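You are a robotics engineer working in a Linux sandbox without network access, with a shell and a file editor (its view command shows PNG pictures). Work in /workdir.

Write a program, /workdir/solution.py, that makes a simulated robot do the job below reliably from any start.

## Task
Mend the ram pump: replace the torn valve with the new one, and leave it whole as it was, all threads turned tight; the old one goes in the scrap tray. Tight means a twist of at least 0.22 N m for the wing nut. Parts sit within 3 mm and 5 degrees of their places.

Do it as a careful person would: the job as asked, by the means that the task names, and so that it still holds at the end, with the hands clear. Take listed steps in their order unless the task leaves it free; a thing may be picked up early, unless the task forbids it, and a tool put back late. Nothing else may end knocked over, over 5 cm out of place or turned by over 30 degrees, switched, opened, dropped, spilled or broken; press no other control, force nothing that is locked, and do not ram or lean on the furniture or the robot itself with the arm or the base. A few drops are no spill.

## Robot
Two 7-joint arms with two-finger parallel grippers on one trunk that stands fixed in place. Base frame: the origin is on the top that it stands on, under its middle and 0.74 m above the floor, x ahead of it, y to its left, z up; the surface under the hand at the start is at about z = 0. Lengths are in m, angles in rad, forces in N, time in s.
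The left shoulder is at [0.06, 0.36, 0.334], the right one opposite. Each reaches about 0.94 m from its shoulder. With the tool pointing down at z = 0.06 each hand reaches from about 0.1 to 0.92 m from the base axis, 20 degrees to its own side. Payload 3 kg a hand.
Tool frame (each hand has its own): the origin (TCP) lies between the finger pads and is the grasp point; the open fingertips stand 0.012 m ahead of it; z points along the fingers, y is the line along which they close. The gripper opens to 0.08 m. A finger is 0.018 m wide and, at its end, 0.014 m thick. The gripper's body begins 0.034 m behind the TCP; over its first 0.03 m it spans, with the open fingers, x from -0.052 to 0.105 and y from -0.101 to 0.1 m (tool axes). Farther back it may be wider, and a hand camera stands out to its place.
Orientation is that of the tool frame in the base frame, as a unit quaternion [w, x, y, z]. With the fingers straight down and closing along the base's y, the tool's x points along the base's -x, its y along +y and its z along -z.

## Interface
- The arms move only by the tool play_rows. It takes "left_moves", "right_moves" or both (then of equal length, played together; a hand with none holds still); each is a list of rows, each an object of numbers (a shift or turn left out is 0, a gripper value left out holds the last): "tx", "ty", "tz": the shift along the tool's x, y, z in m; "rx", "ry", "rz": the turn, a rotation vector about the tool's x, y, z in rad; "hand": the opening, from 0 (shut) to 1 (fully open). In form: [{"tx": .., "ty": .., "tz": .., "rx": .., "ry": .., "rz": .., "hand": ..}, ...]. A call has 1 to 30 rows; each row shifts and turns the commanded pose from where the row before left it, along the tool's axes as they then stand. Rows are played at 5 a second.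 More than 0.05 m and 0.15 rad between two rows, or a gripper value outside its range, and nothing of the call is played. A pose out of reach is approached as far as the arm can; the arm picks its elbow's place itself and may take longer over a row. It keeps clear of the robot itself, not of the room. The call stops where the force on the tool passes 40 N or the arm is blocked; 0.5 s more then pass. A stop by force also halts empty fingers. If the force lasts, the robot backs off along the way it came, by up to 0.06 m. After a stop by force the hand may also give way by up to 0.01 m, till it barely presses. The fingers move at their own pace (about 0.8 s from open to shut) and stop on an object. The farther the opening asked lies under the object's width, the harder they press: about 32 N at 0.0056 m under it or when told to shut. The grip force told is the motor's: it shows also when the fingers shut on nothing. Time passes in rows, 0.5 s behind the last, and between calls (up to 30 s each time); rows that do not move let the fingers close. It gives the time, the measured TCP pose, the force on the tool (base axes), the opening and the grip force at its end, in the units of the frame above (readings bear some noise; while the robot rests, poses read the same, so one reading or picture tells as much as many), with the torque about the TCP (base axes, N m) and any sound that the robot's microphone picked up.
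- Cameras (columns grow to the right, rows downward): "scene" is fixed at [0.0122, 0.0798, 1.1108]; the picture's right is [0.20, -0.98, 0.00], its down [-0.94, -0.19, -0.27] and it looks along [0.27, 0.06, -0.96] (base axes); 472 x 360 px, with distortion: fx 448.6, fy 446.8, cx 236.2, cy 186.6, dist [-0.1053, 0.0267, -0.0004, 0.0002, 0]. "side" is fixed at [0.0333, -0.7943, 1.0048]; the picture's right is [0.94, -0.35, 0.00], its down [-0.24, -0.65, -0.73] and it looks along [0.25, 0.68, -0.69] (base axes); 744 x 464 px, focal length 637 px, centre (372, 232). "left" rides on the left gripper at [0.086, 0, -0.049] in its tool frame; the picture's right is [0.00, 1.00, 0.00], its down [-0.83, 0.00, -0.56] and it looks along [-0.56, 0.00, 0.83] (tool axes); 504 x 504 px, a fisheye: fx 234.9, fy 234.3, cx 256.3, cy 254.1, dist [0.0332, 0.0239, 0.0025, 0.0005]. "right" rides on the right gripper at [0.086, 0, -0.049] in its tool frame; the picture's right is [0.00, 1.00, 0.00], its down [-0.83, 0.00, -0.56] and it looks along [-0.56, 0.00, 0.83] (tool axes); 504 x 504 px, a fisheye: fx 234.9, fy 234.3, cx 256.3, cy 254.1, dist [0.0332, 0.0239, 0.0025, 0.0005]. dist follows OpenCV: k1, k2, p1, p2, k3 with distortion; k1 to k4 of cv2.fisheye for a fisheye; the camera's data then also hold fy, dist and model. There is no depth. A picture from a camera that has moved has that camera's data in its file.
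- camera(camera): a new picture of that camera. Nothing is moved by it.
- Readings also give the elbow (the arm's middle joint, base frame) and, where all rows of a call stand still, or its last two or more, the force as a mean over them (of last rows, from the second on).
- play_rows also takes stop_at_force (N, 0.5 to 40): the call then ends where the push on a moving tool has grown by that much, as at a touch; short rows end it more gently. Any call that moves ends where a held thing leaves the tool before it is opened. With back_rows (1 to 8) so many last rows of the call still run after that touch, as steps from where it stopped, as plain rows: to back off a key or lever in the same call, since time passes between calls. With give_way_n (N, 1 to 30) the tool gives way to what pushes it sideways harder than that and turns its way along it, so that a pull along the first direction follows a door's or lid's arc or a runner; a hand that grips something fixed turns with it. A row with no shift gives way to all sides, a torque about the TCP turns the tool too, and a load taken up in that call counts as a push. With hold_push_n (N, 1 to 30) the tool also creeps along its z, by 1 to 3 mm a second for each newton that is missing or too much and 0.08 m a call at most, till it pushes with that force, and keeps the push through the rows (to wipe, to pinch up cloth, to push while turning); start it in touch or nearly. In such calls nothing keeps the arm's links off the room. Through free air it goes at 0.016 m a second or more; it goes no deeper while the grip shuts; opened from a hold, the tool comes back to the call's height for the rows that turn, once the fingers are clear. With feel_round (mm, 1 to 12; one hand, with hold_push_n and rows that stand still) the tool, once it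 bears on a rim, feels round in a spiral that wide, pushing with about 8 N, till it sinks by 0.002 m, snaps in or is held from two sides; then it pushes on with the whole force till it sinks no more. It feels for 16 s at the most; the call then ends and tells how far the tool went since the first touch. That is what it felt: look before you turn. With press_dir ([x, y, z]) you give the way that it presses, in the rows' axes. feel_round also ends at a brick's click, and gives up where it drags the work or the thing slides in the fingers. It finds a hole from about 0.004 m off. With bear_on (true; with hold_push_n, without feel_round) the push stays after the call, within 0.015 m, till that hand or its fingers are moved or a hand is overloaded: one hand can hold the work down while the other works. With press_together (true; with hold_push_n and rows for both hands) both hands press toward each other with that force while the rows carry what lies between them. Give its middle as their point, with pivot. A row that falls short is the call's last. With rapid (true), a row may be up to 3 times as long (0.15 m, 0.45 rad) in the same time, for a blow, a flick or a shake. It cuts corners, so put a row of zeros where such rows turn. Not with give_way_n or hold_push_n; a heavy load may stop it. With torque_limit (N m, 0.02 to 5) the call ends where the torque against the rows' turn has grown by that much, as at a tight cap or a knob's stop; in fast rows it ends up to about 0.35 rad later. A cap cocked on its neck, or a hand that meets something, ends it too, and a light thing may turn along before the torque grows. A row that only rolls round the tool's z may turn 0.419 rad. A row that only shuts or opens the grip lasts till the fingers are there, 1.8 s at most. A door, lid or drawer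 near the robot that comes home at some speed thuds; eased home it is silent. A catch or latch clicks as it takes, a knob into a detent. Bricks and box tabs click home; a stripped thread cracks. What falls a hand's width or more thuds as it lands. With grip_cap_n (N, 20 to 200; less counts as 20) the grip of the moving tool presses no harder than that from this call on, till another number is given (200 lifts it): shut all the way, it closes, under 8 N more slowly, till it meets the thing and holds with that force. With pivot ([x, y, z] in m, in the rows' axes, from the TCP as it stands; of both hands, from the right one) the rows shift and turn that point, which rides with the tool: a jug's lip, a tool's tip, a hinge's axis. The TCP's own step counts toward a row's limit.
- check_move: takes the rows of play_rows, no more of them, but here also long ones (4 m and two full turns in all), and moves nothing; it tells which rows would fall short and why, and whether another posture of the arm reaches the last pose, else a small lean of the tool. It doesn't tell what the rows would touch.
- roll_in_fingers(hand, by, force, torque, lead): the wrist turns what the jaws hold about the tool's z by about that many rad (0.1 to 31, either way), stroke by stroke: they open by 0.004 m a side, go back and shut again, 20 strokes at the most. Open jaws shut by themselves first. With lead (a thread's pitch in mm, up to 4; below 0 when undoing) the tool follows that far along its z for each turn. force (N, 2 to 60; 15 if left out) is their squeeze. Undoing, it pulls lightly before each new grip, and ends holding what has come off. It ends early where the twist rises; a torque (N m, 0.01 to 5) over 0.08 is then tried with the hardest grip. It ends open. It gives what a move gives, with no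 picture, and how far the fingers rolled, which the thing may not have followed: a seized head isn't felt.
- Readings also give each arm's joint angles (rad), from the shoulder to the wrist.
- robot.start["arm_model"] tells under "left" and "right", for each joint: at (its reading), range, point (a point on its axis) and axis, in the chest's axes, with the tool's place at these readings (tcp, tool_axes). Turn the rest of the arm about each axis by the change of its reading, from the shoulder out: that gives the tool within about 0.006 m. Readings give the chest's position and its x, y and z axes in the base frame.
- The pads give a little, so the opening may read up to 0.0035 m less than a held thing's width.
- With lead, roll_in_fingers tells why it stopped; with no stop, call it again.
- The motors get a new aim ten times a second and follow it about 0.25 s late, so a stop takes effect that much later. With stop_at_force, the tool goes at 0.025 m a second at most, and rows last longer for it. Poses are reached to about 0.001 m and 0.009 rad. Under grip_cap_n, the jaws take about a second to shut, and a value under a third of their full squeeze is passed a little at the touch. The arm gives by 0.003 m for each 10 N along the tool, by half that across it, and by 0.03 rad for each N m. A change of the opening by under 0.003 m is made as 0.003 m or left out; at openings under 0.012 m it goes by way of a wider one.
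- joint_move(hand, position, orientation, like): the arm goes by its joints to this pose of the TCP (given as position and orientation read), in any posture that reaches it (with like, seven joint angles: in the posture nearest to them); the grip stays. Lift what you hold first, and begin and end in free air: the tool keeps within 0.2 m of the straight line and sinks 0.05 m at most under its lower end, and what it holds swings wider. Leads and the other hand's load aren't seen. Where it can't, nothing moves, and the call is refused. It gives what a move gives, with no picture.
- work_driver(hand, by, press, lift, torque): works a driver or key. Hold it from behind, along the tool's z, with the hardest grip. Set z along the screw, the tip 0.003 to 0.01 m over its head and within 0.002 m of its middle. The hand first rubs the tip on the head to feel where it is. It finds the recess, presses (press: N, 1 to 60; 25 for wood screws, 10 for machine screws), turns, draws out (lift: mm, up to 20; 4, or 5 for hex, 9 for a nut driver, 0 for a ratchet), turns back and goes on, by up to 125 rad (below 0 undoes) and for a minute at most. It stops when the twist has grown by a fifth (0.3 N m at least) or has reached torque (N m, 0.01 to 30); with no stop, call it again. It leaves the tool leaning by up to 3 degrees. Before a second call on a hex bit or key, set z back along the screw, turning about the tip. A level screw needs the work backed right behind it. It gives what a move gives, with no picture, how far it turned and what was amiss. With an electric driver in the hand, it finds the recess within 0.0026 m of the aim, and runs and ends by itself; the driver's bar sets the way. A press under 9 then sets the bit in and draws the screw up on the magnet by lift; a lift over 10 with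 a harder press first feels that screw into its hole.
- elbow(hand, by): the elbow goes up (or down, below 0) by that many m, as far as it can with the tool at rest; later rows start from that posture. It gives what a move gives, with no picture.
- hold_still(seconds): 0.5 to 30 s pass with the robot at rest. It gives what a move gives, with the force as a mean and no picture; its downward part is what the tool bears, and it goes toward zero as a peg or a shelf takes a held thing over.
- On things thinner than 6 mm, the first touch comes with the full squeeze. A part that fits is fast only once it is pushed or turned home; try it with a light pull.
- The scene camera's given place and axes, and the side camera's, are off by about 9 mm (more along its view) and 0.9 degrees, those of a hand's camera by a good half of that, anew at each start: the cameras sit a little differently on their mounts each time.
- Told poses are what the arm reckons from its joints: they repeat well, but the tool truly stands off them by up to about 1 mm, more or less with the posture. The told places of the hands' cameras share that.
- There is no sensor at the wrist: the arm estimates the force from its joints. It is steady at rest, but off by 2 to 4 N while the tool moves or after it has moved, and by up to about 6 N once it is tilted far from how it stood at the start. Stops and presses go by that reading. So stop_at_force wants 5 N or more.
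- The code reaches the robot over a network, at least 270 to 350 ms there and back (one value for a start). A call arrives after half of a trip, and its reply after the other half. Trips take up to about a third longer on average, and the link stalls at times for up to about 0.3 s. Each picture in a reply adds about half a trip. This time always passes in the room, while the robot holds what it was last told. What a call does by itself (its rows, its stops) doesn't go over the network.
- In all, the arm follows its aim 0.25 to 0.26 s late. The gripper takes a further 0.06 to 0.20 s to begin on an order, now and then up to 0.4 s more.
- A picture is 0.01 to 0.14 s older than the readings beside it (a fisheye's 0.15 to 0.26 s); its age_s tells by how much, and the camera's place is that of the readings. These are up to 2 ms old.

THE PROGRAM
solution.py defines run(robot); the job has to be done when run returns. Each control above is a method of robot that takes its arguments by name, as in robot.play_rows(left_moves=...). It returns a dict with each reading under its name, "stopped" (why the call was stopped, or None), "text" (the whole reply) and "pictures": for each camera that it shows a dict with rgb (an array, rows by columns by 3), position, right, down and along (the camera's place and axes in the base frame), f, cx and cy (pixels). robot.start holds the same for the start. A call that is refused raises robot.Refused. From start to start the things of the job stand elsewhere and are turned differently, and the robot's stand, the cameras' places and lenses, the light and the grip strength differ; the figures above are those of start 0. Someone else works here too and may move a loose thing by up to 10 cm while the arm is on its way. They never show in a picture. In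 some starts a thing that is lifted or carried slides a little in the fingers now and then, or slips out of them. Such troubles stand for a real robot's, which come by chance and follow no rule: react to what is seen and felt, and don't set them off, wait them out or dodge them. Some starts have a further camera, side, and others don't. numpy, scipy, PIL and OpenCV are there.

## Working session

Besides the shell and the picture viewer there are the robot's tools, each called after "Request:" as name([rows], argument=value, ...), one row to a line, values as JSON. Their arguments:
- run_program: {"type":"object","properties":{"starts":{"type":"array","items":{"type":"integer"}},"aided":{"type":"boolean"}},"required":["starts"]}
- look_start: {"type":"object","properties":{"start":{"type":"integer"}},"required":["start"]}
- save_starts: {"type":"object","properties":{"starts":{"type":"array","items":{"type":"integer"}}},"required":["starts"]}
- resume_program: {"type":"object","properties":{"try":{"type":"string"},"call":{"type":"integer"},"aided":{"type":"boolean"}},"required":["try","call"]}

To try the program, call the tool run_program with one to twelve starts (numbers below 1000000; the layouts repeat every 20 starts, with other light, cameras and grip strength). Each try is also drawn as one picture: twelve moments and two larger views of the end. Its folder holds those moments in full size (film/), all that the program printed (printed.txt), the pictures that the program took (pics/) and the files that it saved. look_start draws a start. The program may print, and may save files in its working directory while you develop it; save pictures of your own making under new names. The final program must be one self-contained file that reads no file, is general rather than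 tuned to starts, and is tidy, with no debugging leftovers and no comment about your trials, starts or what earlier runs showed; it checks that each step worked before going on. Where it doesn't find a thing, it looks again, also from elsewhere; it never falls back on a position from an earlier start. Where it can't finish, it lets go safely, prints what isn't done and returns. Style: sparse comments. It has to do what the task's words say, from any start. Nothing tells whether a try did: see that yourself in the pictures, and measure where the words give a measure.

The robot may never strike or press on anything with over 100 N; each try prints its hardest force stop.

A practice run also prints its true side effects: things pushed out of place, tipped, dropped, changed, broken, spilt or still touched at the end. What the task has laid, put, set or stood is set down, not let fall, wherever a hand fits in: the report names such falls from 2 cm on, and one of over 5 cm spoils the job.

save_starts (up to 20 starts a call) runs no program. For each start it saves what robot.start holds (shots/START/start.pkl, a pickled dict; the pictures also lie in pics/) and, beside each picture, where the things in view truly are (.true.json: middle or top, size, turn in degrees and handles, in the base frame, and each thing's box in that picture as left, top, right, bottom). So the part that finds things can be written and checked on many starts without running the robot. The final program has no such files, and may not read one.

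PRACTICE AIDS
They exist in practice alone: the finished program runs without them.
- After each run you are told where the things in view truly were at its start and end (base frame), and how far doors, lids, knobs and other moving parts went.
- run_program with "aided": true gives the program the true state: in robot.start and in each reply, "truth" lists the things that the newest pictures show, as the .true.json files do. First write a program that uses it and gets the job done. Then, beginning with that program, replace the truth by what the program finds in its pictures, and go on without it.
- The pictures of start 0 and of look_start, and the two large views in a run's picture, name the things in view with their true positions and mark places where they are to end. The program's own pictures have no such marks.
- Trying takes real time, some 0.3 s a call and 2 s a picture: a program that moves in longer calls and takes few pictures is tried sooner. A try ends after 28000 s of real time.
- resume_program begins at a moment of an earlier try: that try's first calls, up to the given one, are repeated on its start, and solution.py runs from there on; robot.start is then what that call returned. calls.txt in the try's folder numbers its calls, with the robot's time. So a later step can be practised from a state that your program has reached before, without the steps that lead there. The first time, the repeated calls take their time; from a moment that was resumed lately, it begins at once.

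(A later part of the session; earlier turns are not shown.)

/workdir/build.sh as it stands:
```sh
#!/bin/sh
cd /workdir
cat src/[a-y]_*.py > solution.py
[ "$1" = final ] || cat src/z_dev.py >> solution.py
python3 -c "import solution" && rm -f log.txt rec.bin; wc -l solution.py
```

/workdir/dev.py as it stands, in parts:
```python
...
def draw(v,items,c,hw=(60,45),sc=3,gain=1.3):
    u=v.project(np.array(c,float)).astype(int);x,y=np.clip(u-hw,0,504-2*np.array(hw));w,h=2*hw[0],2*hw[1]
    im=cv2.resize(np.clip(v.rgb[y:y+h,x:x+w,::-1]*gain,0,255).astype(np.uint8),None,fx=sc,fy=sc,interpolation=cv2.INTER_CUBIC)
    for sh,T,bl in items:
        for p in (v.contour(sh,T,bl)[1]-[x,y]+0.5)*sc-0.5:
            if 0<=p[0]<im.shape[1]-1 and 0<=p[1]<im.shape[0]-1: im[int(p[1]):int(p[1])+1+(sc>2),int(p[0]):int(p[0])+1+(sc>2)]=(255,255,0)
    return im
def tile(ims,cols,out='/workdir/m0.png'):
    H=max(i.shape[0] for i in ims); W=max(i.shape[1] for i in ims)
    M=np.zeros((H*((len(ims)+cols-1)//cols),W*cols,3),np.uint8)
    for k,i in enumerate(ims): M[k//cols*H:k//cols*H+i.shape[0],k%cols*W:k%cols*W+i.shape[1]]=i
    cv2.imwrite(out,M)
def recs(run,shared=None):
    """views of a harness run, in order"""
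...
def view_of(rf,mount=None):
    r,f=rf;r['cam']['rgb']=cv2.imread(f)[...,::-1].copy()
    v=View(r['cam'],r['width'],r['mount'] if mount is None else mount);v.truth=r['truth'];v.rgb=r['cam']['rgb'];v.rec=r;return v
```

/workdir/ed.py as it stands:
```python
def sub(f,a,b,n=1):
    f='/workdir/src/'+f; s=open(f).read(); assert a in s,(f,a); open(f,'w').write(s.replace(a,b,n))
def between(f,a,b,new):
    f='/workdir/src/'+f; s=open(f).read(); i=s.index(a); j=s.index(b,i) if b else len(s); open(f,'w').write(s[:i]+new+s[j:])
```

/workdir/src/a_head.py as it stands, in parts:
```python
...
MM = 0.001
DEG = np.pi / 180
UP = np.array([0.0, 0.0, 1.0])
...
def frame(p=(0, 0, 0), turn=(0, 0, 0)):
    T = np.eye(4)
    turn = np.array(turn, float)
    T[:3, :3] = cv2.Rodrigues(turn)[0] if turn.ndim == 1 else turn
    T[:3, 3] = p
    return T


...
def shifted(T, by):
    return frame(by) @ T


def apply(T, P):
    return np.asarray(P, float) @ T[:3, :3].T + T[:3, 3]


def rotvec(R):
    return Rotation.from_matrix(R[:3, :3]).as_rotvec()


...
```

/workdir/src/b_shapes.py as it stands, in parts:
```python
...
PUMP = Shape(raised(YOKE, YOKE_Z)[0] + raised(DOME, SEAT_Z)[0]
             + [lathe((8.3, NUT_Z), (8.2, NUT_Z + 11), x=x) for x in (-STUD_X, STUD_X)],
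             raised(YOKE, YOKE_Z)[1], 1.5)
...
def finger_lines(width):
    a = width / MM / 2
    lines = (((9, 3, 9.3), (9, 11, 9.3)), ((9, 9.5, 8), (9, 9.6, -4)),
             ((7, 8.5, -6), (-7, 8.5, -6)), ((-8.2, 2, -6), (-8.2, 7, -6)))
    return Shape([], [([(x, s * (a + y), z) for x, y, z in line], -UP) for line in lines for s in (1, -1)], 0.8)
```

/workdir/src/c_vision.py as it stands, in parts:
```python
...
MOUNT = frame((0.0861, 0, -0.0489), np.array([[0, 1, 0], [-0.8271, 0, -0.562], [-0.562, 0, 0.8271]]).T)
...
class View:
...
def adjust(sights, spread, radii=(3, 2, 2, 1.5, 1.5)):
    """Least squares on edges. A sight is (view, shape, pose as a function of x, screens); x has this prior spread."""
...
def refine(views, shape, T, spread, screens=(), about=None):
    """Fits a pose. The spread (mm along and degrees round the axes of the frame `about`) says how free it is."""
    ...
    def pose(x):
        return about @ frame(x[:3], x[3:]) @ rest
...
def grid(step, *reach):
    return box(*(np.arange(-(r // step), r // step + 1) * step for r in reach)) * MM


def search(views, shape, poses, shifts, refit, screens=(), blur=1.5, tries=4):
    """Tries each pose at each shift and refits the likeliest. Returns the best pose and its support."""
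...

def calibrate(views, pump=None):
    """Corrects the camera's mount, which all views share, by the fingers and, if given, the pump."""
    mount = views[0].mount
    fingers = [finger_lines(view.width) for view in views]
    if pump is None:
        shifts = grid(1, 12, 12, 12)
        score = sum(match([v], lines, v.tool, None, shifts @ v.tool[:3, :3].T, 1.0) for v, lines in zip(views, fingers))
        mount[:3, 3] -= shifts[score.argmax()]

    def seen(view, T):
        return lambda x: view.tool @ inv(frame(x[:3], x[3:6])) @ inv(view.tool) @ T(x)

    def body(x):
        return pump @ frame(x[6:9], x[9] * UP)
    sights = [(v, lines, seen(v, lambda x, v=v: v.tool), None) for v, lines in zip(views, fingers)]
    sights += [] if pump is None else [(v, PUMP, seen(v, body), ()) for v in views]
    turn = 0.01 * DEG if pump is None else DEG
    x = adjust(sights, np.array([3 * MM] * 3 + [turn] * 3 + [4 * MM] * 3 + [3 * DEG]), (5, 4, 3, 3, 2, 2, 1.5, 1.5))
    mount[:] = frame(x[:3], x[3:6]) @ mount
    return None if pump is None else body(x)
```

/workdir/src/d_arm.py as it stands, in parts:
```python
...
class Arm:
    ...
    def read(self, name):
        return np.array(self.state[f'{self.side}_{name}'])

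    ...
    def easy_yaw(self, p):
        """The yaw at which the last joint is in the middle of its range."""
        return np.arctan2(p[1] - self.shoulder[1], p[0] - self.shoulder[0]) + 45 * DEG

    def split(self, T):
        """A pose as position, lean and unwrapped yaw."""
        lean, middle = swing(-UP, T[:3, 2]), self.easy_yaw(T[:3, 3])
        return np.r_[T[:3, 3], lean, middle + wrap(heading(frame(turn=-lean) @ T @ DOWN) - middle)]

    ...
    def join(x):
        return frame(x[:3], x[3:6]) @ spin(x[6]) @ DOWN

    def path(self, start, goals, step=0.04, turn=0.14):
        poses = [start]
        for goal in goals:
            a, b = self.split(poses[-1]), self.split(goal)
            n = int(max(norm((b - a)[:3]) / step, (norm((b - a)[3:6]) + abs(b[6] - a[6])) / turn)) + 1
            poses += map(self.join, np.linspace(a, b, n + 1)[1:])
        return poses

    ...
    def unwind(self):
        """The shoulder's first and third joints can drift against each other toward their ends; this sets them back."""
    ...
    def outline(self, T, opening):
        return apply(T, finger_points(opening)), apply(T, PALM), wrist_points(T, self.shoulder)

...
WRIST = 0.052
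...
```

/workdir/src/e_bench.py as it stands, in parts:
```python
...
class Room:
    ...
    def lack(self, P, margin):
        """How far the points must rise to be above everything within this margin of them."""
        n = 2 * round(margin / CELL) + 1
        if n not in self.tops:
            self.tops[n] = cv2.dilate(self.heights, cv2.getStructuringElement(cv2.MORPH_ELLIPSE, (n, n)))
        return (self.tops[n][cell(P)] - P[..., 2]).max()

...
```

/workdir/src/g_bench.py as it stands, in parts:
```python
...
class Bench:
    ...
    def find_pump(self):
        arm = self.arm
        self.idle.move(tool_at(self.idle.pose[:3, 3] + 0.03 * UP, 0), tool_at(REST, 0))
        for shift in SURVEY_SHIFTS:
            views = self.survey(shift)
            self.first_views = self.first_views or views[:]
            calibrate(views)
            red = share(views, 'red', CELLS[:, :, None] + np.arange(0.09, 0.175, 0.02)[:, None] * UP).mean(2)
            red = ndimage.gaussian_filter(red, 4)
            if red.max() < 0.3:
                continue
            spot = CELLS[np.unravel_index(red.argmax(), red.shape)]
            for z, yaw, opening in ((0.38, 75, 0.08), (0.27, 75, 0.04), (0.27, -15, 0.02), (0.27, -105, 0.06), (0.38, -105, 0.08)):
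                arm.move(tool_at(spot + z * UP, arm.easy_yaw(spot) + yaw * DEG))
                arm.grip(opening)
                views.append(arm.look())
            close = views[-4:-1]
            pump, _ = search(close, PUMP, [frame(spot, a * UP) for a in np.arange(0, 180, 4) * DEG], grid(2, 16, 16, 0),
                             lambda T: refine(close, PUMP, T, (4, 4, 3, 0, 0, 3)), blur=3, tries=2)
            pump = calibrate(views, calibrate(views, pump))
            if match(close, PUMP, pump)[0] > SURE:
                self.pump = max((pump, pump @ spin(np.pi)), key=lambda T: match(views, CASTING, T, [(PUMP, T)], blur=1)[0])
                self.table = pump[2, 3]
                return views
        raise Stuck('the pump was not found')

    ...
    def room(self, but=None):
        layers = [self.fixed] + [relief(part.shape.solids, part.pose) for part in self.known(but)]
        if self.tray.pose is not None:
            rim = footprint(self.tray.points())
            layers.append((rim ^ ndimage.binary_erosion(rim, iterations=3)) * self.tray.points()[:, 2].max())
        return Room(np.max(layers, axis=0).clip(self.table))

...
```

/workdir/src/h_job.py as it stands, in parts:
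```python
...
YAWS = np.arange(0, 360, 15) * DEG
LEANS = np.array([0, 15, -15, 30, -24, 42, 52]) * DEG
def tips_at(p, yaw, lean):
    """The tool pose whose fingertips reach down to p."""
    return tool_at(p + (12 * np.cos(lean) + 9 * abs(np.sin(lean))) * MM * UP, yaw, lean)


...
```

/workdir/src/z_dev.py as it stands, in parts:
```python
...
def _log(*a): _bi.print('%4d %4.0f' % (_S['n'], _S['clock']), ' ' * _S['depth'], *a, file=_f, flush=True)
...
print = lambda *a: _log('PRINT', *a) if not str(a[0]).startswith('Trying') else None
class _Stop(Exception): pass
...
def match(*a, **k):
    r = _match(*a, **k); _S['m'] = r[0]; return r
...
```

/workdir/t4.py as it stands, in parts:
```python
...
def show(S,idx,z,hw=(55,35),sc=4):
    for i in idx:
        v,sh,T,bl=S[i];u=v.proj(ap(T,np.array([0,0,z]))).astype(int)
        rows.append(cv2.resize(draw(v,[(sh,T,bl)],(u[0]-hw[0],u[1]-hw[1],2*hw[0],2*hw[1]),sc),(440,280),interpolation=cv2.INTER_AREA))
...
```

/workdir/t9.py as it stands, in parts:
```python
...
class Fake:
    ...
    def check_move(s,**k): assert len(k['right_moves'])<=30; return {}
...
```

View /workdir/m0.png

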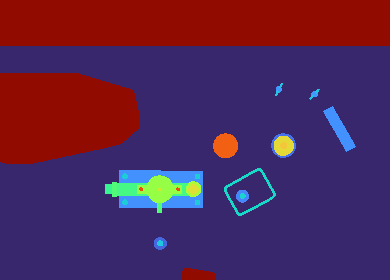

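```bash
cd /workdir && cat > then.py <<'EOF'
arm=self.arm; arm.unwind(); part=self.fresh; room=self.room(part); seen=set()
for lean in LEANS:
    line=[]
    for yaw in YAWS:
        T=tips_at(np.r_[part.pose[:2,3],.008],yaw,lean)
        x=arm.split(T); tw=(x[6]-arm.easy_yaw(x[:3]))/DEG
        if abs(tw)>150: line.append('%4s'%'-'); continue
        goals=[shifted(T,.3*UP),T]
        rows=arm.rows(arm.path(arm.pose,goals,.4,1)); r=arm.robot.check_move(right_moves=rows)
        bad='right hand would fall short' in r
        o=arm.outline(T,.036); lack=[room.lack(o[1],.003)+.0015,room.lack(o[2],WRIST+.003)+WRIST]
        line.append('%4s'%(('X' if bad else 'o')+('p' if lack[0]>0 else '')+('w' if lack[1]>0 else '')))
        if bad:
            t=r['text'][:300]; key=''.join(c for c in t if not c.isdigit())
            if key not in seen: seen.add(key); _log(int(yaw/DEG),int(lean/DEG),t)
    _log('%4d'%round(lean/DEG),''.join(line))
_log('    ',''.join('%4d'%round(y/DEG) for y in YAWS))
raise _Stop()
EOF
echo '{"state":"/workdir/runs/026_start130/state_67.pkl","then":"/workdir/then.py"}' > cfg.json; ./build.sh; ls runs | grep "start10$" | tr '\n' ' '
```

```text
1593 solution.py
013_start10 019_start10 020_start10 022_start10 023_start10 
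```

Request:
resume_program(try="026_start130", call=67, aided=true)

```text
start 130: the program ran to its end; ended at 152 s after 142 calls; force stops 0; side effects: none; picture: runs/033_start130/film.png
truly, at the start (base frame, m): new valve middle [0.107, 0.118, 0.011], turned -169.0 degrees; air dome middle [0.27, 0.12, 0.132], turned -90.0 degrees; yoke bar middle [0.27, 0.12, 0.187], turned -90.0 degrees; wing nut middle [0.27, 0.175, 0.202], turned -90.0 degrees; wing nut middle [0.27, 0.065, 0.202], turned -90.0 degrees; ram scrap top [0.262, -0.15, 0.004], turned -61.0 degrees; leaflet middle [0.472, 0.393, 0.133], turned -78.0 degrees; tin oiler middle [0.4, -0.08, 0.088], turned -86.0 degrees
truly, at the end (base frame, m): new valve middle [0.107, 0.118, 0.011], turned -169.0 degrees; air dome middle [0.27, 0.12, 0.132], turned -90.0 degrees; yoke bar middle [0.27, 0.12, 0.187], turned -90.0 degrees; wing nut middle [0.27, 0.175, 0.202], turned -90.0 degrees; wing nut middle [0.27, 0.065, 0.202], turned -90.0 degrees; ram scrap top [0.262, -0.15, 0.004], turned -61.0 degrees; tin oiler middle [0.4, -0.08, 0.088], turned -86.0 degrees
```

```bash
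cd /workdir && cut -c1-400 runs/033_start130/log.txt
```

```text
   0    0  J [-16 -72 120 292 101  81  62]
  69  102  !! UNWIND [ 41 -56  12 228   7 141  51] None
  70  102  0 0 right hand would fall short: row 2, 3 (row 2: the arm would meet the other arm; short by 0.009 m and 0.0 rad; another posture of the arm reaches the last pose)
  89  102     0   Xw  Xw Xpw opw  ow  ow  ow  ow opw  ow opw  ow  Xw  Xw  Xw  ow  ow  ow  Xw   -   -   -   -  ow
  90  102  0 14 right hand would fall short: row 3 (row 3: the arm would meet the other arm; short by 0.301 m and 0.0 rad; another posture of the arm reaches the last pose)
 109  102    15   Xw  Xw  Xw  Xw  ow Xpw  Xw  Xw  Xw  ow Xpw Xpw  Xw  Xw  ow  ow  ow  ow  ow   -   -   -   -  ow
 110  102  0 -14 right hand would fall short: row 2, 3 (row 2: the arm would meet the robot's body; short by 0.019 m and 0.017 rad; no clear posture reaches the last pose from here; it does with the tool turned by [-0.244, 0.0, -0.07] rad about the base axes)
 111  102  14 -14 right hand would fall short: row 2, 3 (row 2: the arm would meet the robot's body; short by 0.019 m and 0.017 rad; another posture of the arm reaches the last pose)
 129  102   -15   Xw  Xw opw opw opw  ow  ow opw opw opw  ow opw Xpw Xpw  Xw  Xw  Xw Xpw  Xw   -   -   -   - Xpw
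 141  102  165 29 right hand would fall short: row 4, 5 (row 4: the arm would meet the other arm; short by 0.014 m and 0.105 rad; no clear posture reaches the last pose from here; it does with the tool turned by [-0.209, -0.14, -0.087] rad about the base axes)
 142  102  180 29 right hand would fall short: row 4, 5 (row 4: the arm would meet the other arm; short by 0.016 m and 0.122 rad; no clear posture reaches the last pose from here; it does with the tool turned by [-0.227, 0.0, -0.14] rad about the base axes)
 148  102  270 29 right hand would fall short: row 7 (row 7: joint 1 at its end (1 is at the shoulder); short by 0.169 m and 0.0 rad; another posture of the arm reaches the last pose)
 149  102    30  opw Xpw  Xw  Xw  Xw Xpw  Xw  Xw  Xw Xpw Xpw Xpw Xpw Xpw opw opw opw opw Xpw   -   -   -   -  ow
 152  102  29 -24 right hand would fall short: row 3 (row 3: the arm would meet the robot's body; short by 0.017 m and 0.0 rad; no clear posture reaches the last pose from here; it does with the tool turned by [-0.244, 0.07, -0.07] rad about the base axes)
 154  102  59 -24 right hand would fall short: row 3 (row 3: the arm would meet the robot's body; short by 0.02 m and 0.0 rad; no clear posture reaches the last pose from here; it does with the tool turned by [-0.227, 0.14, 0.0] rad about the base axes)
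 156  102  90 -24 right hand would fall short: row 3 (row 3: the arm would meet the robot's body; short by 0.171 m and 0.0 rad; another posture of the arm reaches the last pose)
 169  102   -24   Xw Xpw Xpw Xpw Xpw  ow Xpw opw opw  ow opw opw Xpw Xpw Xpw  Xw  Xw Xpw  Xw   -   -   -   - Xpw
 175  102  75 42 right hand would fall short: row 4 (row 4: the arm would meet the other arm; short by 0.299 m and 0.0 rad; no clear posture reaches the last pose from here; it does with the tool turned by [-0.14, 0.175, -0.122] rad about the base axes)
 176  102  90 42 right hand would fall short: row 3, 4 (row 3: the arm would meet the other arm; short by 0.011 m and 0.052 rad; no clear posture reaches the last pose from here; it does with the tool turned by [0.0, 0.192, -0.175] rad about the base axes)
 178  102  119 42 right hand would fall short: row 3, 4 (row 3: the arm would meet the other arm; short by 0.012 m and 0.07 rad; no clear posture reaches the last pose from here; it does with the tool turned by [0.087, -0.175, 0.175] rad about the base axes)
 181  102  165 42 right hand would fall short: row 4, 5 (row 4: the arm would meet the robot's body; short by 0.04 m and 0.279 rad; no clear posture reaches the last pose from here; it does with the tool turned by [-0.175, -0.14, -0.122] rad about the base axes)
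 182  102  180 42 right hand would fall short: row 4, 5 (row 4: the arm would meet the robot's body; short by 0.034 m and 0.279 rad; no clear posture reaches the last pose from here; it does with the tool turned by [0.192, 0.0, 0.175] rad about the base axes)
 184  102  210 42 right hand would fall short: row 6 (row 6: the arm would meet the robot's body; short by 0.299 m and 0.0 rad; no clear posture reaches the last pose from here; it does with the tool turned by [-0.035, -0.227, -0.122] rad about the base axes)
 188  102  270 42 right hand would fall short: row 7 (row 7: the arm would meet the robot's body; short by 0.012 m and 0.0 rad; no clear posture reaches the last pose from here; it does with the tool turned by [0.0, 0.192, 0.175] rad about the base axes)
 189  102    42  opw Xpw Xpw Xpw Xpw Xpw   X   X  Xw  Xw Xpw Xpw Xpw Xpw Xpw Xpw Xpw opw Xpw   -   -   -   - opw
 204  102  210 52 right hand would fall short: row 5, 6 (row 5: the arm would meet the robot's body; short by 0.039 m and 0.349 rad; no clear posture reaches the last pose from here)
 205  102  225 52 right hand would fall short: row 5, 6 (row 5: the arm would meet the robot's body; short by 0.005 m and 0.052 rad; no clear posture reaches the last pose from here; it does with the tool turned by [-0.105, 0.419, 0.297] rad about the base axes)
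 209  102    52  opw Xpw Xpw Xpw Xpw Xpw   X   X   X  Xw Xpw Xpw Xpw Xpw Xpw Xpw Xpw Xpw Xpw   -   -   -   - opw
 209  102          0  15  30  45  60  75  90 105 120 135 150 165 180 195 210 225 240 255 270 285 300 315 330 345
 209  102  STOPPED by harness
 209  102  END cpu 1
```

```bash
cd /workdir && grep -v "close_on\|is_free\| J \|stop_at_force" runs/026_start131/log.txt | cut -c1-170 | head -90; for s in 120 121 122 124 125 126 128 129 130 131; do grep -h "find_pump" runs/026_start$s/log.txt; done
```

```text
  34   48  find_pump (370.3 169.5 -3.4 y-90 t0.0)
  34   48  > hunt new valve
  50   71   locate True q0.84 at (473.7 161.7 -3.3 y0 t0.4) TRUE-est [0.2 0.3 3.4] tilt 0/0
  50   71  hunt (473.7 161.7 -3.4 y0 t0.0) astray TRUE-est [0.3 0.3 3.5] tilt 0/0
  50   71  > hunt scrap tray
  67   94   locate True q0.75 at (119.1 104.2 -4.4 y75 t1.6) TRUE-est [-1.   1.4  4.5] tilt 0/2
  67   94  hunt (119.0 103.5 -3.4 y74 t0.0) astray TRUE-est [-1.   2.5  3.4] tilt 0/0
  67   94  > take_off wing nut
  72  105   see_nut h-0.54 y-89.7 q0.67 TRUE-est [-0.3  0.5  3.4] tilt 0/0
  78  115   . {'torque_limit': 1.2} z208.5 F [0.3, -0.6, -0.2] Mz -0.03 w 0.0252 
  80  117   wrench False y-29.7 Mz 0.01
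  85  122   see_nut h-0.11 y-25.0 q0.61 TRUE-est [-0.3  0.5  4. ] tilt 0/0
  93  134   see_nut h0.06 y107.0 q0.64 TRUE-est [-0.3  0.5  3.8] tilt 0/0
 101  147   see_nut h0.92 y-72.1 q0.59 TRUE-est [-0.3  0.5  4. ] tilt 0/0
 111  161   see_nut h1.82 y109.0 q0.58 TRUE-est [-0.3  0.5  3.1] tilt 0/0
 119  173   see_nut h2.10 y-71.1 q0.53 TRUE-est [-0.3  0.5  3.8] tilt 0/0
 129  187   see_nut h2.69 y110.8 q0.56 TRUE-est [-0.3  0.5  4.2] tilt 0/0
 137  199   see_nut h3.53 y-69.4 q0.57 TRUE-est [-0.3  0.5  3.4] tilt 0/0
 145  210   see_nut h4.06 y108.7 q0.59 TRUE-est [-0.3  0.5  3.8] tilt 0/0
 155  224   see_nut h4.62 y-69.5 q0.61 TRUE-est [-0.3  0.5  4.3] tilt 0/0
 164  237   see_nut h5.75 y115.8 q0.55 TRUE-est [-0.3  0.5  3.2] tilt 0/0
 175  253   !! TROUBLE in see_nut : a wing nut is not on its stud | q0.18 tool (370.6 224.6 210.1 y-162 t179.5) w 0.0566 [ 86  46  25 174 -14  95  86]
 175  253  > recover 
 177  256  > hunt wing nut
 193  273   seen_on_pump True q0.61
 193  273  hunt (370.2 224.6 194.6 y42 t0.6) perched TRUE-est [-0.2  0.5  3.9] tilt 0/1
 193  273  > take_off wing nut
 198  280   see_nut h5.86 y41.8 q0.68 TRUE-est [-0.3  0.5  4. ] tilt 0/0
 202  284   see_nut h5.74 y41.8 q0.72 TRUE-est [-0.3  0.5  4.2] tilt 0/0
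 212  297   see_nut h5.86 y109.2 q0.62 TRUE-est [-0.3  0.5  4. ] tilt 0/0
 224  314   see_nut h6.51 y-71.7 q0.58 TRUE-est [-0.3  0.5  3.4] tilt 0/0
 231  323   check_hold held(1.9 0.3 15.5 lean -0.2 -0.4) q0.12 alt 0.68 held(-0.0 2.0 15.3 lean -0.1 -0.5) ok w39.3 TRUE-est [-1.4 -1.7  3.8] tilt 2/0
 231  323  > park wing nut
 232  323   choose [ 374.2 -148.3   12.1    0.4   -0.3    0.   120. ] open 56 db 0.9
 237  333   check_hold held(1.8 0.5 15.5 lean -0.2 -0.4) q0.71 alt 0.71 held(1.1 -0.5 15.6 lean 0.2 -0.5) ok w39.3 TRUE-est [1.6 1.4 3.8] tilt 2/0
 243  342   confirm wing nut q0.70 TRUE-est [ 0.5 -0.2  3.9] tilt 0/0
 243  342  park (375.5 -148.8 -3.4 y28 t0.0)
 243  342  > take_off wing nut
 249  349   see_nut h0.17 y-89.6 q0.68 TRUE-est [-0.2  0.5  2.7] tilt 0/0
 256  361   . {'torque_limit': 1.2} z210.0 F [0.2, 0.1, -0.6] Mz -0.01 w 0.0249 
 258  364   wrench False y-29.8 Mz -0.1
 263  368   see_nut h0.09 y-22.4 q0.62 TRUE-est [-0.2  0.5  3.8] tilt 0/0
 274  384   see_nut h0.56 y101.9 q0.58 TRUE-est [-0.2  0.5  3.3] tilt 0/0
 282  395   see_nut h1.05 y-78.3 q0.55 TRUE-est [-0.2  0.5  3.9] tilt 0/0
 291  408   see_nut h1.63 y103.0 q0.57 TRUE-est [-0.2  0.5  3.3] tilt 0/0
 299  421   see_nut h2.13 y-76.9 q0.61 TRUE-est [-0.2  0.5  3.8] tilt 0/0
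 307  433   see_nut h2.77 y104.1 q0.60 TRUE-est [-0.2  0.5  4.1] tilt 0/0
 318  448   see_nut h3.46 y-73.5 q0.55 TRUE-est [-0.2  0.5  3.4] tilt 0/0
 326  459   see_nut h4.21 y107.7 q0.60 TRUE-est [-0.2  0.5  3.7] tilt 0/0
 334  472   see_nut h5.14 y-73.0 q0.56 TRUE-est [-0.2  0.5  3.8] tilt 0/0
 346  488   see_nut h5.54 y109.0 q0.56 TRUE-est [-0.2  0.5  3.4] tilt 0/0
 355  501   see_nut h6.10 y-73.0 q0.57 TRUE-est [-0.2  0.5  3.8] tilt 0/0
 364  514   see_nut h7.18 y106.5 q0.56 TRUE-est [-0.2  0.5  2.7] tilt 0/0
 375  528   !! TROUBLE in see_nut : a wing nut is not on its stud | q0.39 tool (370.1 114.5 211.3 y-168 t179.7) w 0.0564 [ 60  20  39 214 -10  81  86]
 375  528  > recover 
 377  531  > hunt wing nut
 393  549   seen_on_pump True q0.59
 393  549  hunt (367.2 112.8 198.2 y-76 t6.4) perched TRUE-est [0.3 0.2 3.4] tilt 10/6
 393  549  > take_off wing nut
 398  558   see_nut h9.86 y-74.5 q0.48 TRUE-est [-3.2 -2.5  3. ] tilt 10/0
 402  562   see_nut h6.17 y-86.2 q0.43 TRUE-est [-3.2 -2.5  6.7] tilt 10/0
 408  572   . {} z218.5 F [0.3, 0.6, -1.8] Mz 0.03 w 0.0563 heard: thud
 413  578   !! TROUBLE in see_nut : a wing nut is not on its stud | q0.04 tool (370.6 114.4 210.8 y-168 t179.6) w 0.0563 [ 59  20  40 214 -10  81  85]
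 413  578  > recover 
 415  581  > hunt wing nut
 431  598   seen_on_pump False q0.05
 446  630   !! UNWIND [ 42 -56  12 228   6 141  51] None
 463  651   locate True q0.62 at (232.0 65.6 4.6 y129 t90.5) TRUE-est [-0.2  0.8  3.5] tilt 90/90
 463  651  hunt (232.0 65.6 4.6 y129 t90.5) astray TRUE-est [-0.2  0.8  3.5] tilt 90/90
 463  651  > pick_up wing nut
 463  651   choose None
 464  651   choose [238.1  69.3  14.6   0.   -0.    0.   45. ] open 49 db 3.9
 470  667   confirm wing nut q0.61 TRUE-est [0.3 0.4 3.5] tilt 90/90
 473  670   confirm wing nut q0.62 TRUE-est [0.3 0.1 3.5] tilt 90/90
 482  683   check_hold held(7.6 0.7 9.5 lean -90.8 -5.9) q-0.03 alt 0.14 held(7.2 0.4 -5.7 lean -139.4 -5.7) CROOKED w26.2 TRUE-est [-5.   3.7  3.1] tilt 90/90
 482  683  > park wing nut
 482  683   choose None
 482  683   choose None
 482  683   choose None
 482  683   choose None
 482  683   choose None
 482  683   choose None
 482  683   choose None
 482  683   choose None
 482  683   choose None
 482  683   choose None
 482  683   choose None
 482  683   choose None
 482  683   choose None
 482  683   choose None
  34   52  find_pump (369.8 119.6 -0.2 y-90 t0.0)
  34   52  find_pump (370.0 70.6 0.0 y-90 t0.0)
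  34   52  find_pump (370.7 68.8 0.4 y-90 t0.0)
  34   50  find_pump (319.8 70.4 -0.1 y-90 t0.0)
  34   52  find_pump (319.8 20.4 0.2 y-90 t0.0)
  34   53  find_pump (369.8 119.6 -0.2 y-90 t0.0)
  34   52  find_pump (371.1 119.8 0.9 y-90 t0.0)
  34   51  find_pump (269.6 69.6 -1.4 y-90 t0.0)
  34   50  find_pump (270.6 119.6 0.3 y-90 t0.0)
  34   48  find_pump (370.3 169.5 -3.4 y-90 t0.0)
```

```bash
cd /workdir && cat > t21.py <<'EOF'
from dev import *
ims=[]
for run in ('026_start131','026_start129','026_start120'):
    R=recs(run); m=R[9][0]['mount']; V=[view_of(r,m) for r in R[:9]]
    d=m@inv(MOUNT); print(run,(m-MOUNT)[:3,3]*1e3,rotvec(d)/DEG, [round(match([v],finger_lines(v.width),v.tool,None)[0],2) for v in V], 'f',V[0].focal,V[0].centre)
    for v in (V[5],V[6],V[7]):
        ims.append(draw(v,[(finger_lines(v.width),v.tool,None)],apply(v.tool,(0,0,0)),(95,40),2))
tile(ims,3)
EOF
python3 t21.py
```

```text
026_start131 [ 13.21   2.12 -11.2 ] [0.42 0.1  0.03] [np.float64(0.41), np.float64(0.38), np.float64(0.29), np.float64(0.35), np.float64(0.37), np.float64(0.48), np.float64(0.65), np.float64(0.47), np.float64(0.35)] f [234.9 234.3] [256.3 254.1]
026_start129 [  5.85  -1.87 -12.99] [-0.56 -0.62 -0.16] [np.float64(0.73), np.float64(0.72), np.float64(0.65), np.float64(0.64), np.float64(0.73), np.float64(0.74), np.float64(0.7), np.float64(0.75), np.float64(0.78)] f [234.9 234.3] [256.3 254.1]
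026_start120 [-3.46  4.38  4.16] [-0.56  0.06  0.15] [np.float64(0.79), np.float64(0.79), np.float64(0.74), np.float64(0.75), np.float64(0.78), np.float64(0.67), np.float64(0.73), np.float64(0.81), np.float64(0.76)] f [234.9 234.3] [256.3 254.1]
```

View /workdir/m0.png

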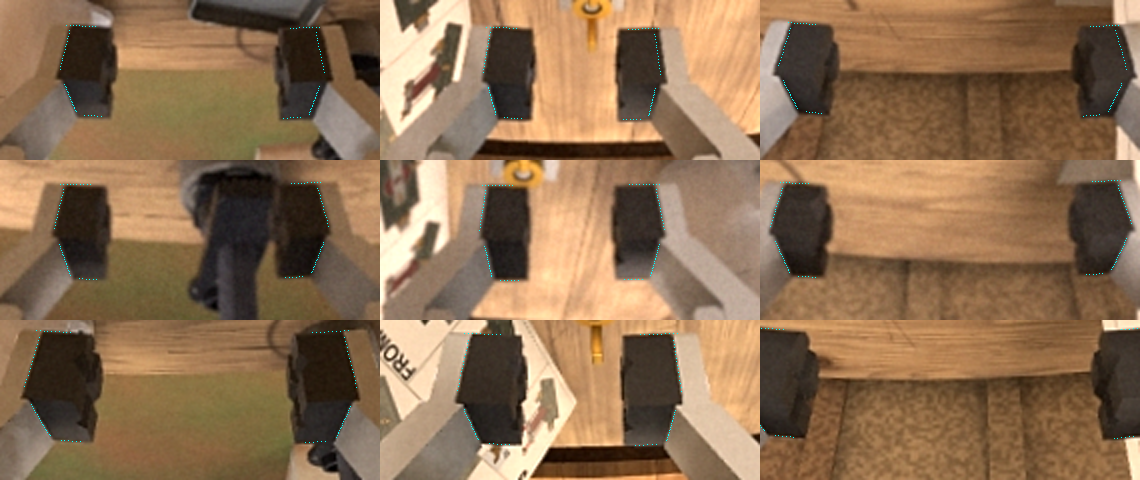

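```bash
cd /workdir && grep -n "TOUCH" -B3 runs/026_start129/log.txt | grep "TOUCH\|check_hold" | cut -c1-190 | head -12; echo; sed -n '/pick_up wing nut/,$p' runs/026_start129/log.txt | grep -v "see_nut h\|close_on\| J " | cut -c1-200 | head -40
```

```text
48- 205  310   check_hold held(-0.8 -0.1 15.5 lean 0.3 -0.1) q0.59 alt 0.61 held(-3.0 0.8 17.1 lean 0.2 -0.1) ok w39.1 TRUE-est [-1.5 -0.4  1.9] tilt 2/0
50: 207  316   . {'stop_at_force': 6} z16.3 F [0.0, -0.2, 1.5] Mz -0.01 w 0.0391 stopped in row 7 TOUCH
92- 346  519   check_hold held(-0.5 -0.0 15.5 lean -4.0 -0.2) q0.61 alt 0.64 held(-2.2 0.7 17.0 lean -10.2 -0.3) CROOKED w39.1 TRUE-est [-1.6 -0.1  1.6] tilt 1/0
94: 348  525   . {'stop_at_force': 6} z16.0 F [-0.3, 0.2, 2.0] Mz 0.0 w 0.0391 stopped in row 8 TOUCH
105- 375  564   check_hold held(0.2 -0.0 14.3 lean -0.2 -0.0) q0.62 alt 0.62 held(0.0 0.2 14.4 lean -0.1 -0.1) ok w29.8 TRUE-est [0.2 0.4 1.6] tilt 0/0
107: 377  570   . {'stop_at_force': 6} z15.3 F [0.1, 0.1, -1.2] Mz 0.03 w 0.0298 stopped in row 6 TOUCH
118- 402  606   check_hold held(-1.7 -0.3 92.4 lean -0.3 0.1) q0.58 alt 0.58 held(-1.7 0.8 92.4 lean -0.4 0.3) ok w57.0 TRUE-est [-0.7 -1.8  1.1] tilt 0/0
120: 404  612   . {'stop_at_force': 6} z93.3 F [-0.8, 0.3, -4.9] Mz 0.05 w 0.057 stopped in row 8 TOUCH
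133- 435  651   check_hold held(-1.6 0.0 19.5 lean 0.1 0.0) q0.45 alt 0.44 held(-1.4 -0.3 19.9 lean 0.3 0.1) ok w15.2 TRUE-est [ 0.2 -0.1  1.7] tilt 30/30
135: 437  657   . {'stop_at_force': 6} z31.2 F [0.4, -0.8, 3.0] Mz -0.15 w 0.0152 stopped in row 8 TOUCH
151- 484  724    check_hold held(-11.7 -0.1 19.6 lean 30.1 -0.1) q0.62 alt 0.62 held(-12.2 0.1 20.0 lean 30.1 0.0) CROOKED w13.3 TRUE-est [0.1 0.3 2. ] tilt 0/0
153: 486  730    . {'stop_at_force': 6} z23.6 F [0.6, -1.6, 1.5] Mz -0.2 w 0.0133 stopped in row 8 TOUCH

 607  900  > pick_up wing nut
 608  900   choose [ 495.  -345.3   13.6    0.    -0.     0.    45.5] open 56 db 0.0
 614  909   confirm wing nut q0.55 TRUE-est [0.2 0.5 1.9] tilt 0/0
 617  912   confirm wing nut q0.59 TRUE-est [-0.2  0.3  1.9] tilt 0/0
 618  917   . {'stop_at_force': 8} z15.8 F [-1.5, -1.7, 1.7] Mz 0.03 w 0.0558 
 626  926   check_hold held(-0.2 0.1 14.5 lean 0.0 0.0) q0.60 alt 0.61 held(-1.7 0.0 15.4 lean 0.7 0.0) ok w39.4 TRUE-est [-0.2 -0.5  2.2] tilt 0/0
 626  926  > fit wing nut
 632  937   check_hold held(-0.3 -0.1 14.5 lean 0.0 0.0) q0.68 alt 0.68 held(-2.7 0.7 14.5 lean -2.3 -0.0) ok w39.4 TRUE-est [-1.8 -1.1  1.4] tilt 1/0
 637  943   . {'stop_at_force': 7} z217.4 F [0.3, -0.6, 2.3] Mz -0.08 w 0.0394 stopped in row 4 TOUCH
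 638  949   . {'hold_push_n': 8, 'feel_round': 3} z215.1 F [-1.3, -0.3, 2.9] Mz -0.11 w 0.0391 the right tool went since the first touch: [0.0018, 0.0009, -0.0021] | stopped in row 5 (right hand): it 
 640  950   check_hold held(0.8 -0.1 14.5 lean 0.0 -0.0) q0.66 alt 0.67 held(-3.8 1.3 16.9 lean -0.6 -0.0) ok w39.1 TRUE-est [-0.9 -1.3  1.1] tilt 0/0
 640  950   lower_home off home [1.  1.8 7.9] F[-0.9 -0.4  2.4]
 640  950   > screw wing nut
 642  954    is_free False F[-2.2  0.4 -6.3]
 754 1119  > pick_up wing nut
 755 1119   choose [ 389.3 -299.7   13.6    0.    -0.     0.    58.7] open 56 db 0.0
 762 1129   confirm wing nut q0.60 TRUE-est [-0.3  0.1  1.9] tilt 0/0
 765 1132   confirm wing nut q0.62 TRUE-est [-0.2  0.   1.9] tilt 0/0
 766 1137   . {'stop_at_force': 8} z16.5 F [0.1, -1.8, 2.3] Mz 0.01 w 0.0561 
 774 1146   check_hold held(-0.3 0.0 17.9 lean 1.3 -0.3) q0.56 alt 0.59 held(-3.1 -0.9 17.7 lean 1.3 -0.2) ok w39.1 TRUE-est [ 0.7 -1.5  4.5] tilt 0/1
 774 1146  > fit wing nut
 783 1160   check_hold held(-0.1 0.2 17.8 lean 1.3 -0.3) q0.62 alt 0.63 held(0.4 0.3 17.5 lean 0.0 -0.2) ok w39.1 TRUE-est [3.8 1.5 3.7] tilt 0/0
 788 1167   . {'stop_at_force': 7} z218.1 F [-0.2, 0.3, 2.9] Mz 0.05 w 0.0391 stopped in row 7 TOUCH
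 790 1168   check_hold held(-0.4 0.1 17.8 lean 1.2 -0.3) q0.65 alt 0.66 held(1.8 0.6 16.1 lean 0.3 -0.3) ok w39.1 TRUE-est [3.5 1.3 4.5] tilt 1/0
 790 1168   lower_home off home [0.1 0.1 7.5] F[-0.3  0.2  2.9]
 790 1168   > screw wing nut
 792 1172    is_free True F[-0.2 -0.4  0.5]
 792 1172    !! TROUBLE in screw : a wing nut did not take the thread | q0.66 tool (269.1 124.5 218.4 y-158 t178.6) w 0.0391 [ 55  10  60 227 -11  76  86]
 792 1172  > recover 
 793 1175   . {'stop_at_force': 15} z249.7 F [-0.8, -0.9, -0.4] Mz -0.1 w 0.0391 
 795 1176   check_hold held(-0.8 0.1 17.8 lean 1.3 -0.3) q0.56 alt 0.56 held(-2.5 0.2 16.3 lean 2.3 -0.2) ok w39.1 TRUE-est [-0.7 -0.4  4. ] tilt 4/3
 795 1176  > fit wing nut
 801 1186   check_hold held(-0.8 0.0 17.8 lean 1.3 -0.3) q0.64 alt 0.64 held(-0.6 0.4 17.3 lean 1.4 -0.2) ok w39.1 TRUE-est [4.2 0.9 4.3] tilt 1/0
 806 1193   . {'stop_at_force': 7} z218.0 F [-0.7, -0.6, 2.4] Mz 0.01 w 0.0391 stopped in row 6 TOUCH
 808 1194   check_hold held(-0.7 0.1 17.8 lean 1.3 -0.2) q0.67 alt 0.67 held(-0.2 0.4 17.1 lean 2.2 -0.2) ok w39.1 TRUE-est [3.9 1.6 3.7] tilt 2/0
 808 1194   lower_home off home [ 0.6 -0.2  7.2] F[-0.9 -0.5  2.4]
 808 1194   > screw wing nut
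 810 1199    is_free True F[-0.3 -1.   1.1]
 810 1199    !! TROUBLE in screw : a wing nut did not take the thread | q0.67 tool (269.7 124.8 217.2 y-158 t178.8) w 0.0391 [ 63   9  53 228  -8  75  84]
 810 1199  > recover 
```

```bash
cd /workdir && cat > t22.py <<'EOF'
from dev import *
import os
def runs():
    seen={}
    for d in sorted(glob.glob('runs/02[0-6]_start*')+glob.glob('runs/019_start*')):
        n=int(d.split('start')[1]); L=open(d+'/log.txt').read() if os.path.exists(d+'/log.txt') else ''
        if 'find_pump' in L and os.path.exists(d+'/rec.bin'): seen[n]=os.path.basename(d)
    return seen
def cal(views,pump,sz,sf,lines=finger_lines):
    mount=views[0].mount; fingers=[lines(v.width) for v in views]
    def seen(view,T): return lambda x: view.tool@inv(frame(x[:3],x[3:6]))@inv(view.tool)@T(x)
    def body(x): return pump@frame(x[6:9],x[9]*UP)
    sights=[(v,l,seen(v,lambda x,v=v:v.tool),None) for v,l in zip(views,fingers)]+[(v,PUMP,seen(v,body),()) for v in views]
    x=adjust(sights,np.array([3*MM]*3+[DEG]*3+[4*MM,4*MM,sz]+[3*DEG]),(3,3,2,2,1.5,1.5))
    mount[:]=frame(x[:3],x[3:6])@mount
    return body(x)
if __name__=='__main__':
  for n,run in sorted(runs().items()):
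    R=recs(run)
    if len(R)<10 or R[9][0]['pump'] is None: continue
    m=R[9][0]['mount'].copy(); V=[view_of(r,m) for r in R[:9]]; p=R[9][0]['pump']
    def q(p): return '%.2f/%.2f'%(np.mean([match([v],finger_lines(v.width),v.tool,None)[0] for v in V]),match(V,PUMP,p)[0])
    s='%3d off %s z%5.1f %s'%(n,MOUNT[:3,:3].T@(m-MOUNT)[:3,3]*1e3,p[2,3]*1e3,q(p)); m0=m.copy(); f0=V[0].focal.copy()
    for k in (0.99,0.995,1,1.005,1.01):
        m[:]=m0
        for v in V: v.focal=f0*k
        p1=cal(V,p,4*MM,0); s+=' | %4.1f %s'%(p1[2,3]*1e3,q(p1))
    print(s,f0[0],flush=True)
EOF
time python3 t22.py
```

```text
  0 off [-3.43  3.77 -3.83] z -0.3 0.77/0.65 |  0.2 0.77/0.64 |  0.0 0.77/0.65 | -0.3 0.77/0.65 | -0.6 0.77/0.65 | -0.9 0.77/0.65 234.9
  1 off [0.95 3.63 7.2 ] z -0.3 0.74/0.66 |  0.3 0.73/0.66 |  0.0 0.74/0.66 | -0.3 0.74/0.66 | -0.6 0.74/0.66 | -0.9 0.74/0.66 234.9
  2 off [ 1.28 -1.55 -5.51] z  0.5 0.75/0.66 |  1.0 0.75/0.66 |  0.8 0.75/0.66 |  0.5 0.75/0.66 |  0.2 0.75/0.66 | -0.0 0.75/0.66 234.9
  3 off [-1.02 -4.45 -0.27] z -0.2 0.77/0.66 |  0.3 0.77/0.65 |  0.1 0.77/0.66 | -0.2 0.77/0.66 | -0.5 0.77/0.66 | -0.8 0.77/0.65 234.9
  4 off [ 7.52 -1.84 -2.64] z -0.2 0.75/0.68 |  0.3 0.75/0.67 |  0.0 0.75/0.67 | -0.2 0.75/0.68 | -0.5 0.75/0.68 | -0.8 0.75/0.67 234.9
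  5 off [1.81 4.46 1.27] z  0.4 0.77/0.68 |  0.9 0.76/0.67 |  0.7 0.77/0.68 |  0.4 0.77/0.68 |  0.2 0.77/0.68 | -0.2 0.77/0.68 234.9
  6 off [-2.08 -0.29  7.94] z -0.4 0.74/0.66 |  0.1 0.74/0.65 | -0.1 0.74/0.66 | -0.4 0.74/0.66 | -0.7 0.75/0.66 | -1.0 0.75/0.66 234.9
  8 off [-0.08 -0.05 -0.65] z  0.3 0.76/0.65 |  0.8 0.76/0.64 |  0.6 0.76/0.65 |  0.3 0.76/0.65 | -0.0 0.76/0.65 | -0.3 0.76/0.64 234.9
  9 off [ 0.36  3.17 -2.88] z  0.2 0.77/0.67 |  0.8 0.76/0.67 |  0.5 0.77/0.67 |  0.2 0.77/0.67 | -0.1 0.77/0.67 | -0.4 0.77/0.67 234.9
 10 off [-1.82  1.11 -6.35] z -0.2 0.75/0.66 |  0.3 0.75/0.65 |  0.1 0.75/0.66 | -0.2 0.75/0.66 | -0.6 0.75/0.66 | -0.9 0.75/0.66 234.9
 11 off [-2.3  -0.46  2.55] z -0.4 0.76/0.66 |  0.1 0.76/0.65 | -0.2 0.76/0.65 | -0.4 0.76/0.66 | -0.8 0.76/0.66 | -1.0 0.76/0.65 234.9
 13 off [ 1.73 -0.87 -4.28] z -0.0 0.72/0.65 |  0.6 0.72/0.63 |  0.3 0.72/0.64 | -0.1 0.72/0.65 | -0.4 0.72/0.65 | -0.7 0.72/0.65 234.9
120 off [4.38 0.52 5.38] z -0.2 0.76/0.67 |  0.3 0.76/0.66 |  0.0 0.76/0.67 | -0.2 0.76/0.67 | -0.5 0.76/0.67 | -0.8 0.76/0.66 234.9
121 off [ 4.19 -4.01 -9.7 ] z  0.0 0.74/0.65 |  0.5 0.74/0.64 |  0.3 0.74/0.65 |  0.0 0.74/0.65 | -0.3 0.74/0.65 | -0.6 0.74/0.65 234.9
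122 off [-3.03  0.21  3.01] z  0.4 0.74/0.67 |  0.9 0.73/0.66 |  0.7 0.73/0.67 |  0.4 0.74/0.67 |  0.1 0.74/0.66 | -0.2 0.74/0.66 234.9
124 off [ 4.71  5.38 -0.02] z -0.1 0.75/0.69 |  0.4 0.75/0.68 |  0.2 0.75/0.69 | -0.1 0.75/0.69 | -0.4 0.76/0.69 | -0.7 0.76/0.69 234.9
125 off [-3.68  2.17 -0.82] z  0.2 0.77/0.69 |  0.7 0.76/0.68 |  0.5 0.77/0.69 |  0.2 0.77/0.69 | -0.1 0.77/0.69 | -0.4 0.77/0.68 234.9
126 off [ 0.86  4.74 -9.21] z -0.2 0.77/0.65 |  0.4 0.77/0.64 |  0.2 0.77/0.65 | -0.2 0.77/0.65 | -0.5 0.77/0.65 | -0.8 0.77/0.64 234.9
128 off [ 4.23 -1.69 -0.9 ] z  0.9 0.76/0.67 |  1.4 0.76/0.66 |  1.1 0.76/0.67 |  0.9 0.76/0.67 |  0.6 0.76/0.67 |  0.3 0.76/0.66 234.9
129 off [ -1.87   2.47 -14.03] z -1.4 0.72/0.65 | -0.8 0.72/0.65 | -1.1 0.72/0.65 | -1.5 0.72/0.65 | -1.7 0.71/0.65 | -2.0 0.71/0.64 234.9
130 off [-0.85 -1.2  -2.7 ] z  0.3 0.76/0.66 |  0.8 0.76/0.65 |  0.5 0.76/0.66 |  0.3 0.76/0.66 | -0.0 0.76/0.66 | -0.4 0.76/0.66 234.9
131 off [  2.12  -4.63 -16.69] z -3.4 0.42/0.65 | -2.6 0.51/0.64 | -3.0 0.48/0.65 | -3.4 0.42/0.65 | -3.7 0.38/0.64 | -4.0 0.37/0.64 234.9
real	1m9.638s
user	1m8.909s
sys	0m0.317s
```

```bash
cd /workdir && python3 - <<'EOF'
from ed import *
between('c_vision.py','def calibrate(','    def seen(','''def find_fingers(views):
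    """Shifts the camera's mount, which all views share, to where the fingers show."""
    layers = [(grid(1, 14, 14, 0) + z * MM * UP) @ MOUNT[:3, :3].T for z in range(-32, 33, 2)]
    score = [sum(match([v], finger_lines(v.width), v.tool, None, shifts @ v.tool[:3, :3].T, 1.0) for v in views)
             for shifts in layers]
    views[0].mount[:3, 3] -= np.vstack(layers)[np.argmax(score)]


def calibrate(views, pump=None):
    """Corrects the camera's mount by the fingers and, if given, the pump."""
    mount = views[0].mount

''')
sub('c_vision.py','''    sights = [(v, lines, seen(v, lambda x, v=v: v.tool), None) for v, lines in zip(views, fingers)]''','''    sights = [(v, finger_lines(v.width), seen(v, lambda x, v=v: v.tool), None) for v in views]''')
sub('g_bench.py','''            calibrate(views)
''','''            find_fingers(views)
            calibrate(views)
''')
EOF
cat > t23.py <<'EOF'
from t22 import *
for n,run in sorted(runs().items())[::-1]:
    R=recs(run)
    if len(R)<10 or R[9][0]['pump'] is None: continue
    m=MOUNT.copy(); V=[view_of(r,m) for r in R[:9]]; p=R[9][0]['pump']; t0=time.time()
    def q(): return '%s %.2f'%(MOUNT[:3,:3].T@(m-MOUNT)[:3,3]*1e3,np.mean([match([v],finger_lines(v.width),v.tool,None)[0] for v in V]))
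    find_fingers(V[:4]); s='%3d %s'%(n,q()); calibrate(V[:4]); s+=' | '+q()
    close=V[-4:-1]; spot=np.r_[p[:2,3]+[.004,-.003],0]
    pump,_=search(close,PUMP,[frame(spot,a*UP) for a in np.arange(0,180,4)*DEG],grid(2,16,16,0),lambda T:refine(close,PUMP,T,(4,4,3,0,0,3)),blur=3,tries=2)
    pump=calibrate(V,calibrate(V,pump)); print(s,'|',q(),pump[:3,3]*1e3,'%.2f'%match(close,PUMP,pump)[0],'%.0fs'%(time.time()-t0),flush=True)
EOF
time python3 t23.py
```

```text
131 [  1.  -4. -14.] 0.70 | [  0.99  -3.39 -13.25] 0.74 | [  2.11  -4.63 -16.7 ] 0.42 [370.28 169.48  -3.4 ] 0.67 4s
130 [-2. -1. -4.] 0.61 | [-1.66 -0.29 -3.19] 0.75 | [-0.85 -1.2  -2.7 ] 0.76 [270.59 119.65   0.27] 0.67 4s
129 [ -1.   4. -14.] 0.70 | [ -0.84   3.69 -14.24] 0.71 | [ -1.88   2.47 -14.03] 0.72 [269.64  69.64  -1.44] 0.65 4s
128 [ 5. -1.  0.] 0.61 | [ 4.71 -1.24 -1.15] 0.76 | [ 4.23 -1.69 -0.91] 0.76 [371.14 119.8    0.86] 0.69 4s
126 [  1.   6. -10.] 0.70 | [ 1.5   6.25 -9.85] 0.77 | [ 0.86  4.74 -9.22] 0.77 [369.75 119.58  -0.15] 0.67 4s
125 [-4.  2. -2.] 0.63 | [-3.63  2.74 -1.11] 0.76 | [-3.68  2.17 -0.82] 0.77 [319.82  20.39   0.17] 0.71 4s
124 [ 5.  6. -0.] 0.67 | [ 4.64  5.63 -0.17] 0.74 | [ 4.7   5.38 -0.02] 0.75 [319.82  70.37  -0.07] 0.71 4s
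122 [-2. -0.  2.] 0.63 | [-1.83  0.18  3.  ] 0.71 | [-3.03  0.21  3.01] 0.74 [370.74  68.83   0.36] 0.68 4s
121 [  4.  -3. -10.] 0.71 | [  3.87  -3.51 -10.07] 0.73 | [ 4.18 -4.01 -9.71] 0.74 [369.98  70.62   0.02] 0.67 4s
120 [5. 1. 6.] 0.62 | [4.5  0.54 5.1 ] 0.69 | [4.38 0.52 5.38] 0.76 [369.83 119.58  -0.24] 0.69 4s
 13 [ 2. -1. -4.] 0.70 | [ 2.19 -1.04 -4.31] 0.71 | [ 1.72 -0.87 -4.28] 0.72 [269.69 120.04  -0.05] 0.64 4s
 11 [-3. -1.  2.] 0.69 | [-2.94 -0.42  2.44] 0.76 | [-2.3  -0.46  2.55] 0.76 [370.   169.45  -0.44] 0.68 4s
 10 [-1.  2. -6.] 0.63 | [-1.47  1.51 -6.58] 0.74 | [-1.82  1.11 -6.35] 0.75 [270.2  120.32  -0.24] 0.66 4s
  9 [ 0.  3. -4.] 0.70 | [ 0.15  3.28 -2.99] 0.77 | [ 0.36  3.17 -2.88] 0.77 [270.98  70.29   0.22] 0.67 4s
  8 [-1.  0.  0.] 0.70 | [-1.1  -0.02 -0.69] 0.75 | [-0.08 -0.05 -0.65] 0.76 [370.39 120.41   0.29] 0.67 4s
  6 [-3.  1.  8.] 0.69 | [-2.93  0.51  7.48] 0.74 | [-2.08 -0.29  7.94] 0.74 [370.36 120.09  -0.42] 0.68 4s
  5 [2. 4. 2.] 0.63 | [2.32 4.26 1.37] 0.75 | [1.81 4.46 1.27] 0.77 [320.2   19.87   0.44] 0.70 4s
  4 [ 7. -1. -2.] 0.65 | [ 7.33 -1.67 -2.87] 0.75 | [ 7.52 -1.84 -2.64] 0.75 [320.46  70.4   -0.23] 0.69 4s
  3 [ 0. -4. -0.] 0.70 | [-0.25 -4.09 -0.59] 0.76 | [-1.02 -4.45 -0.27] 0.77 [320.29 169.41  -0.2 ] 0.67 4s
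  2 [ 4. -2. -6.] 0.68 | [ 3.78 -1.71 -5.34] 0.74 | [ 1.28 -1.55 -5.51] 0.75 [371.06  69.53   0.5 ] 0.68 4s
  1 [1. 4. 6.] 0.60 | [1.35 4.07 7.12] 0.68 | [0.95 3.63 7.2 ] 0.74 [369.62  69.39  -0.27] 0.67 4s
  0 [-4.  3. -4.] 0.67 | [-3.55  3.52 -3.82] 0.77 | [-3.43  3.77 -3.83] 0.77 [369.53 119.85  -0.26] 0.68 4s
real	1m33.159s
user	1m32.773s
sys	0m0.227s
```

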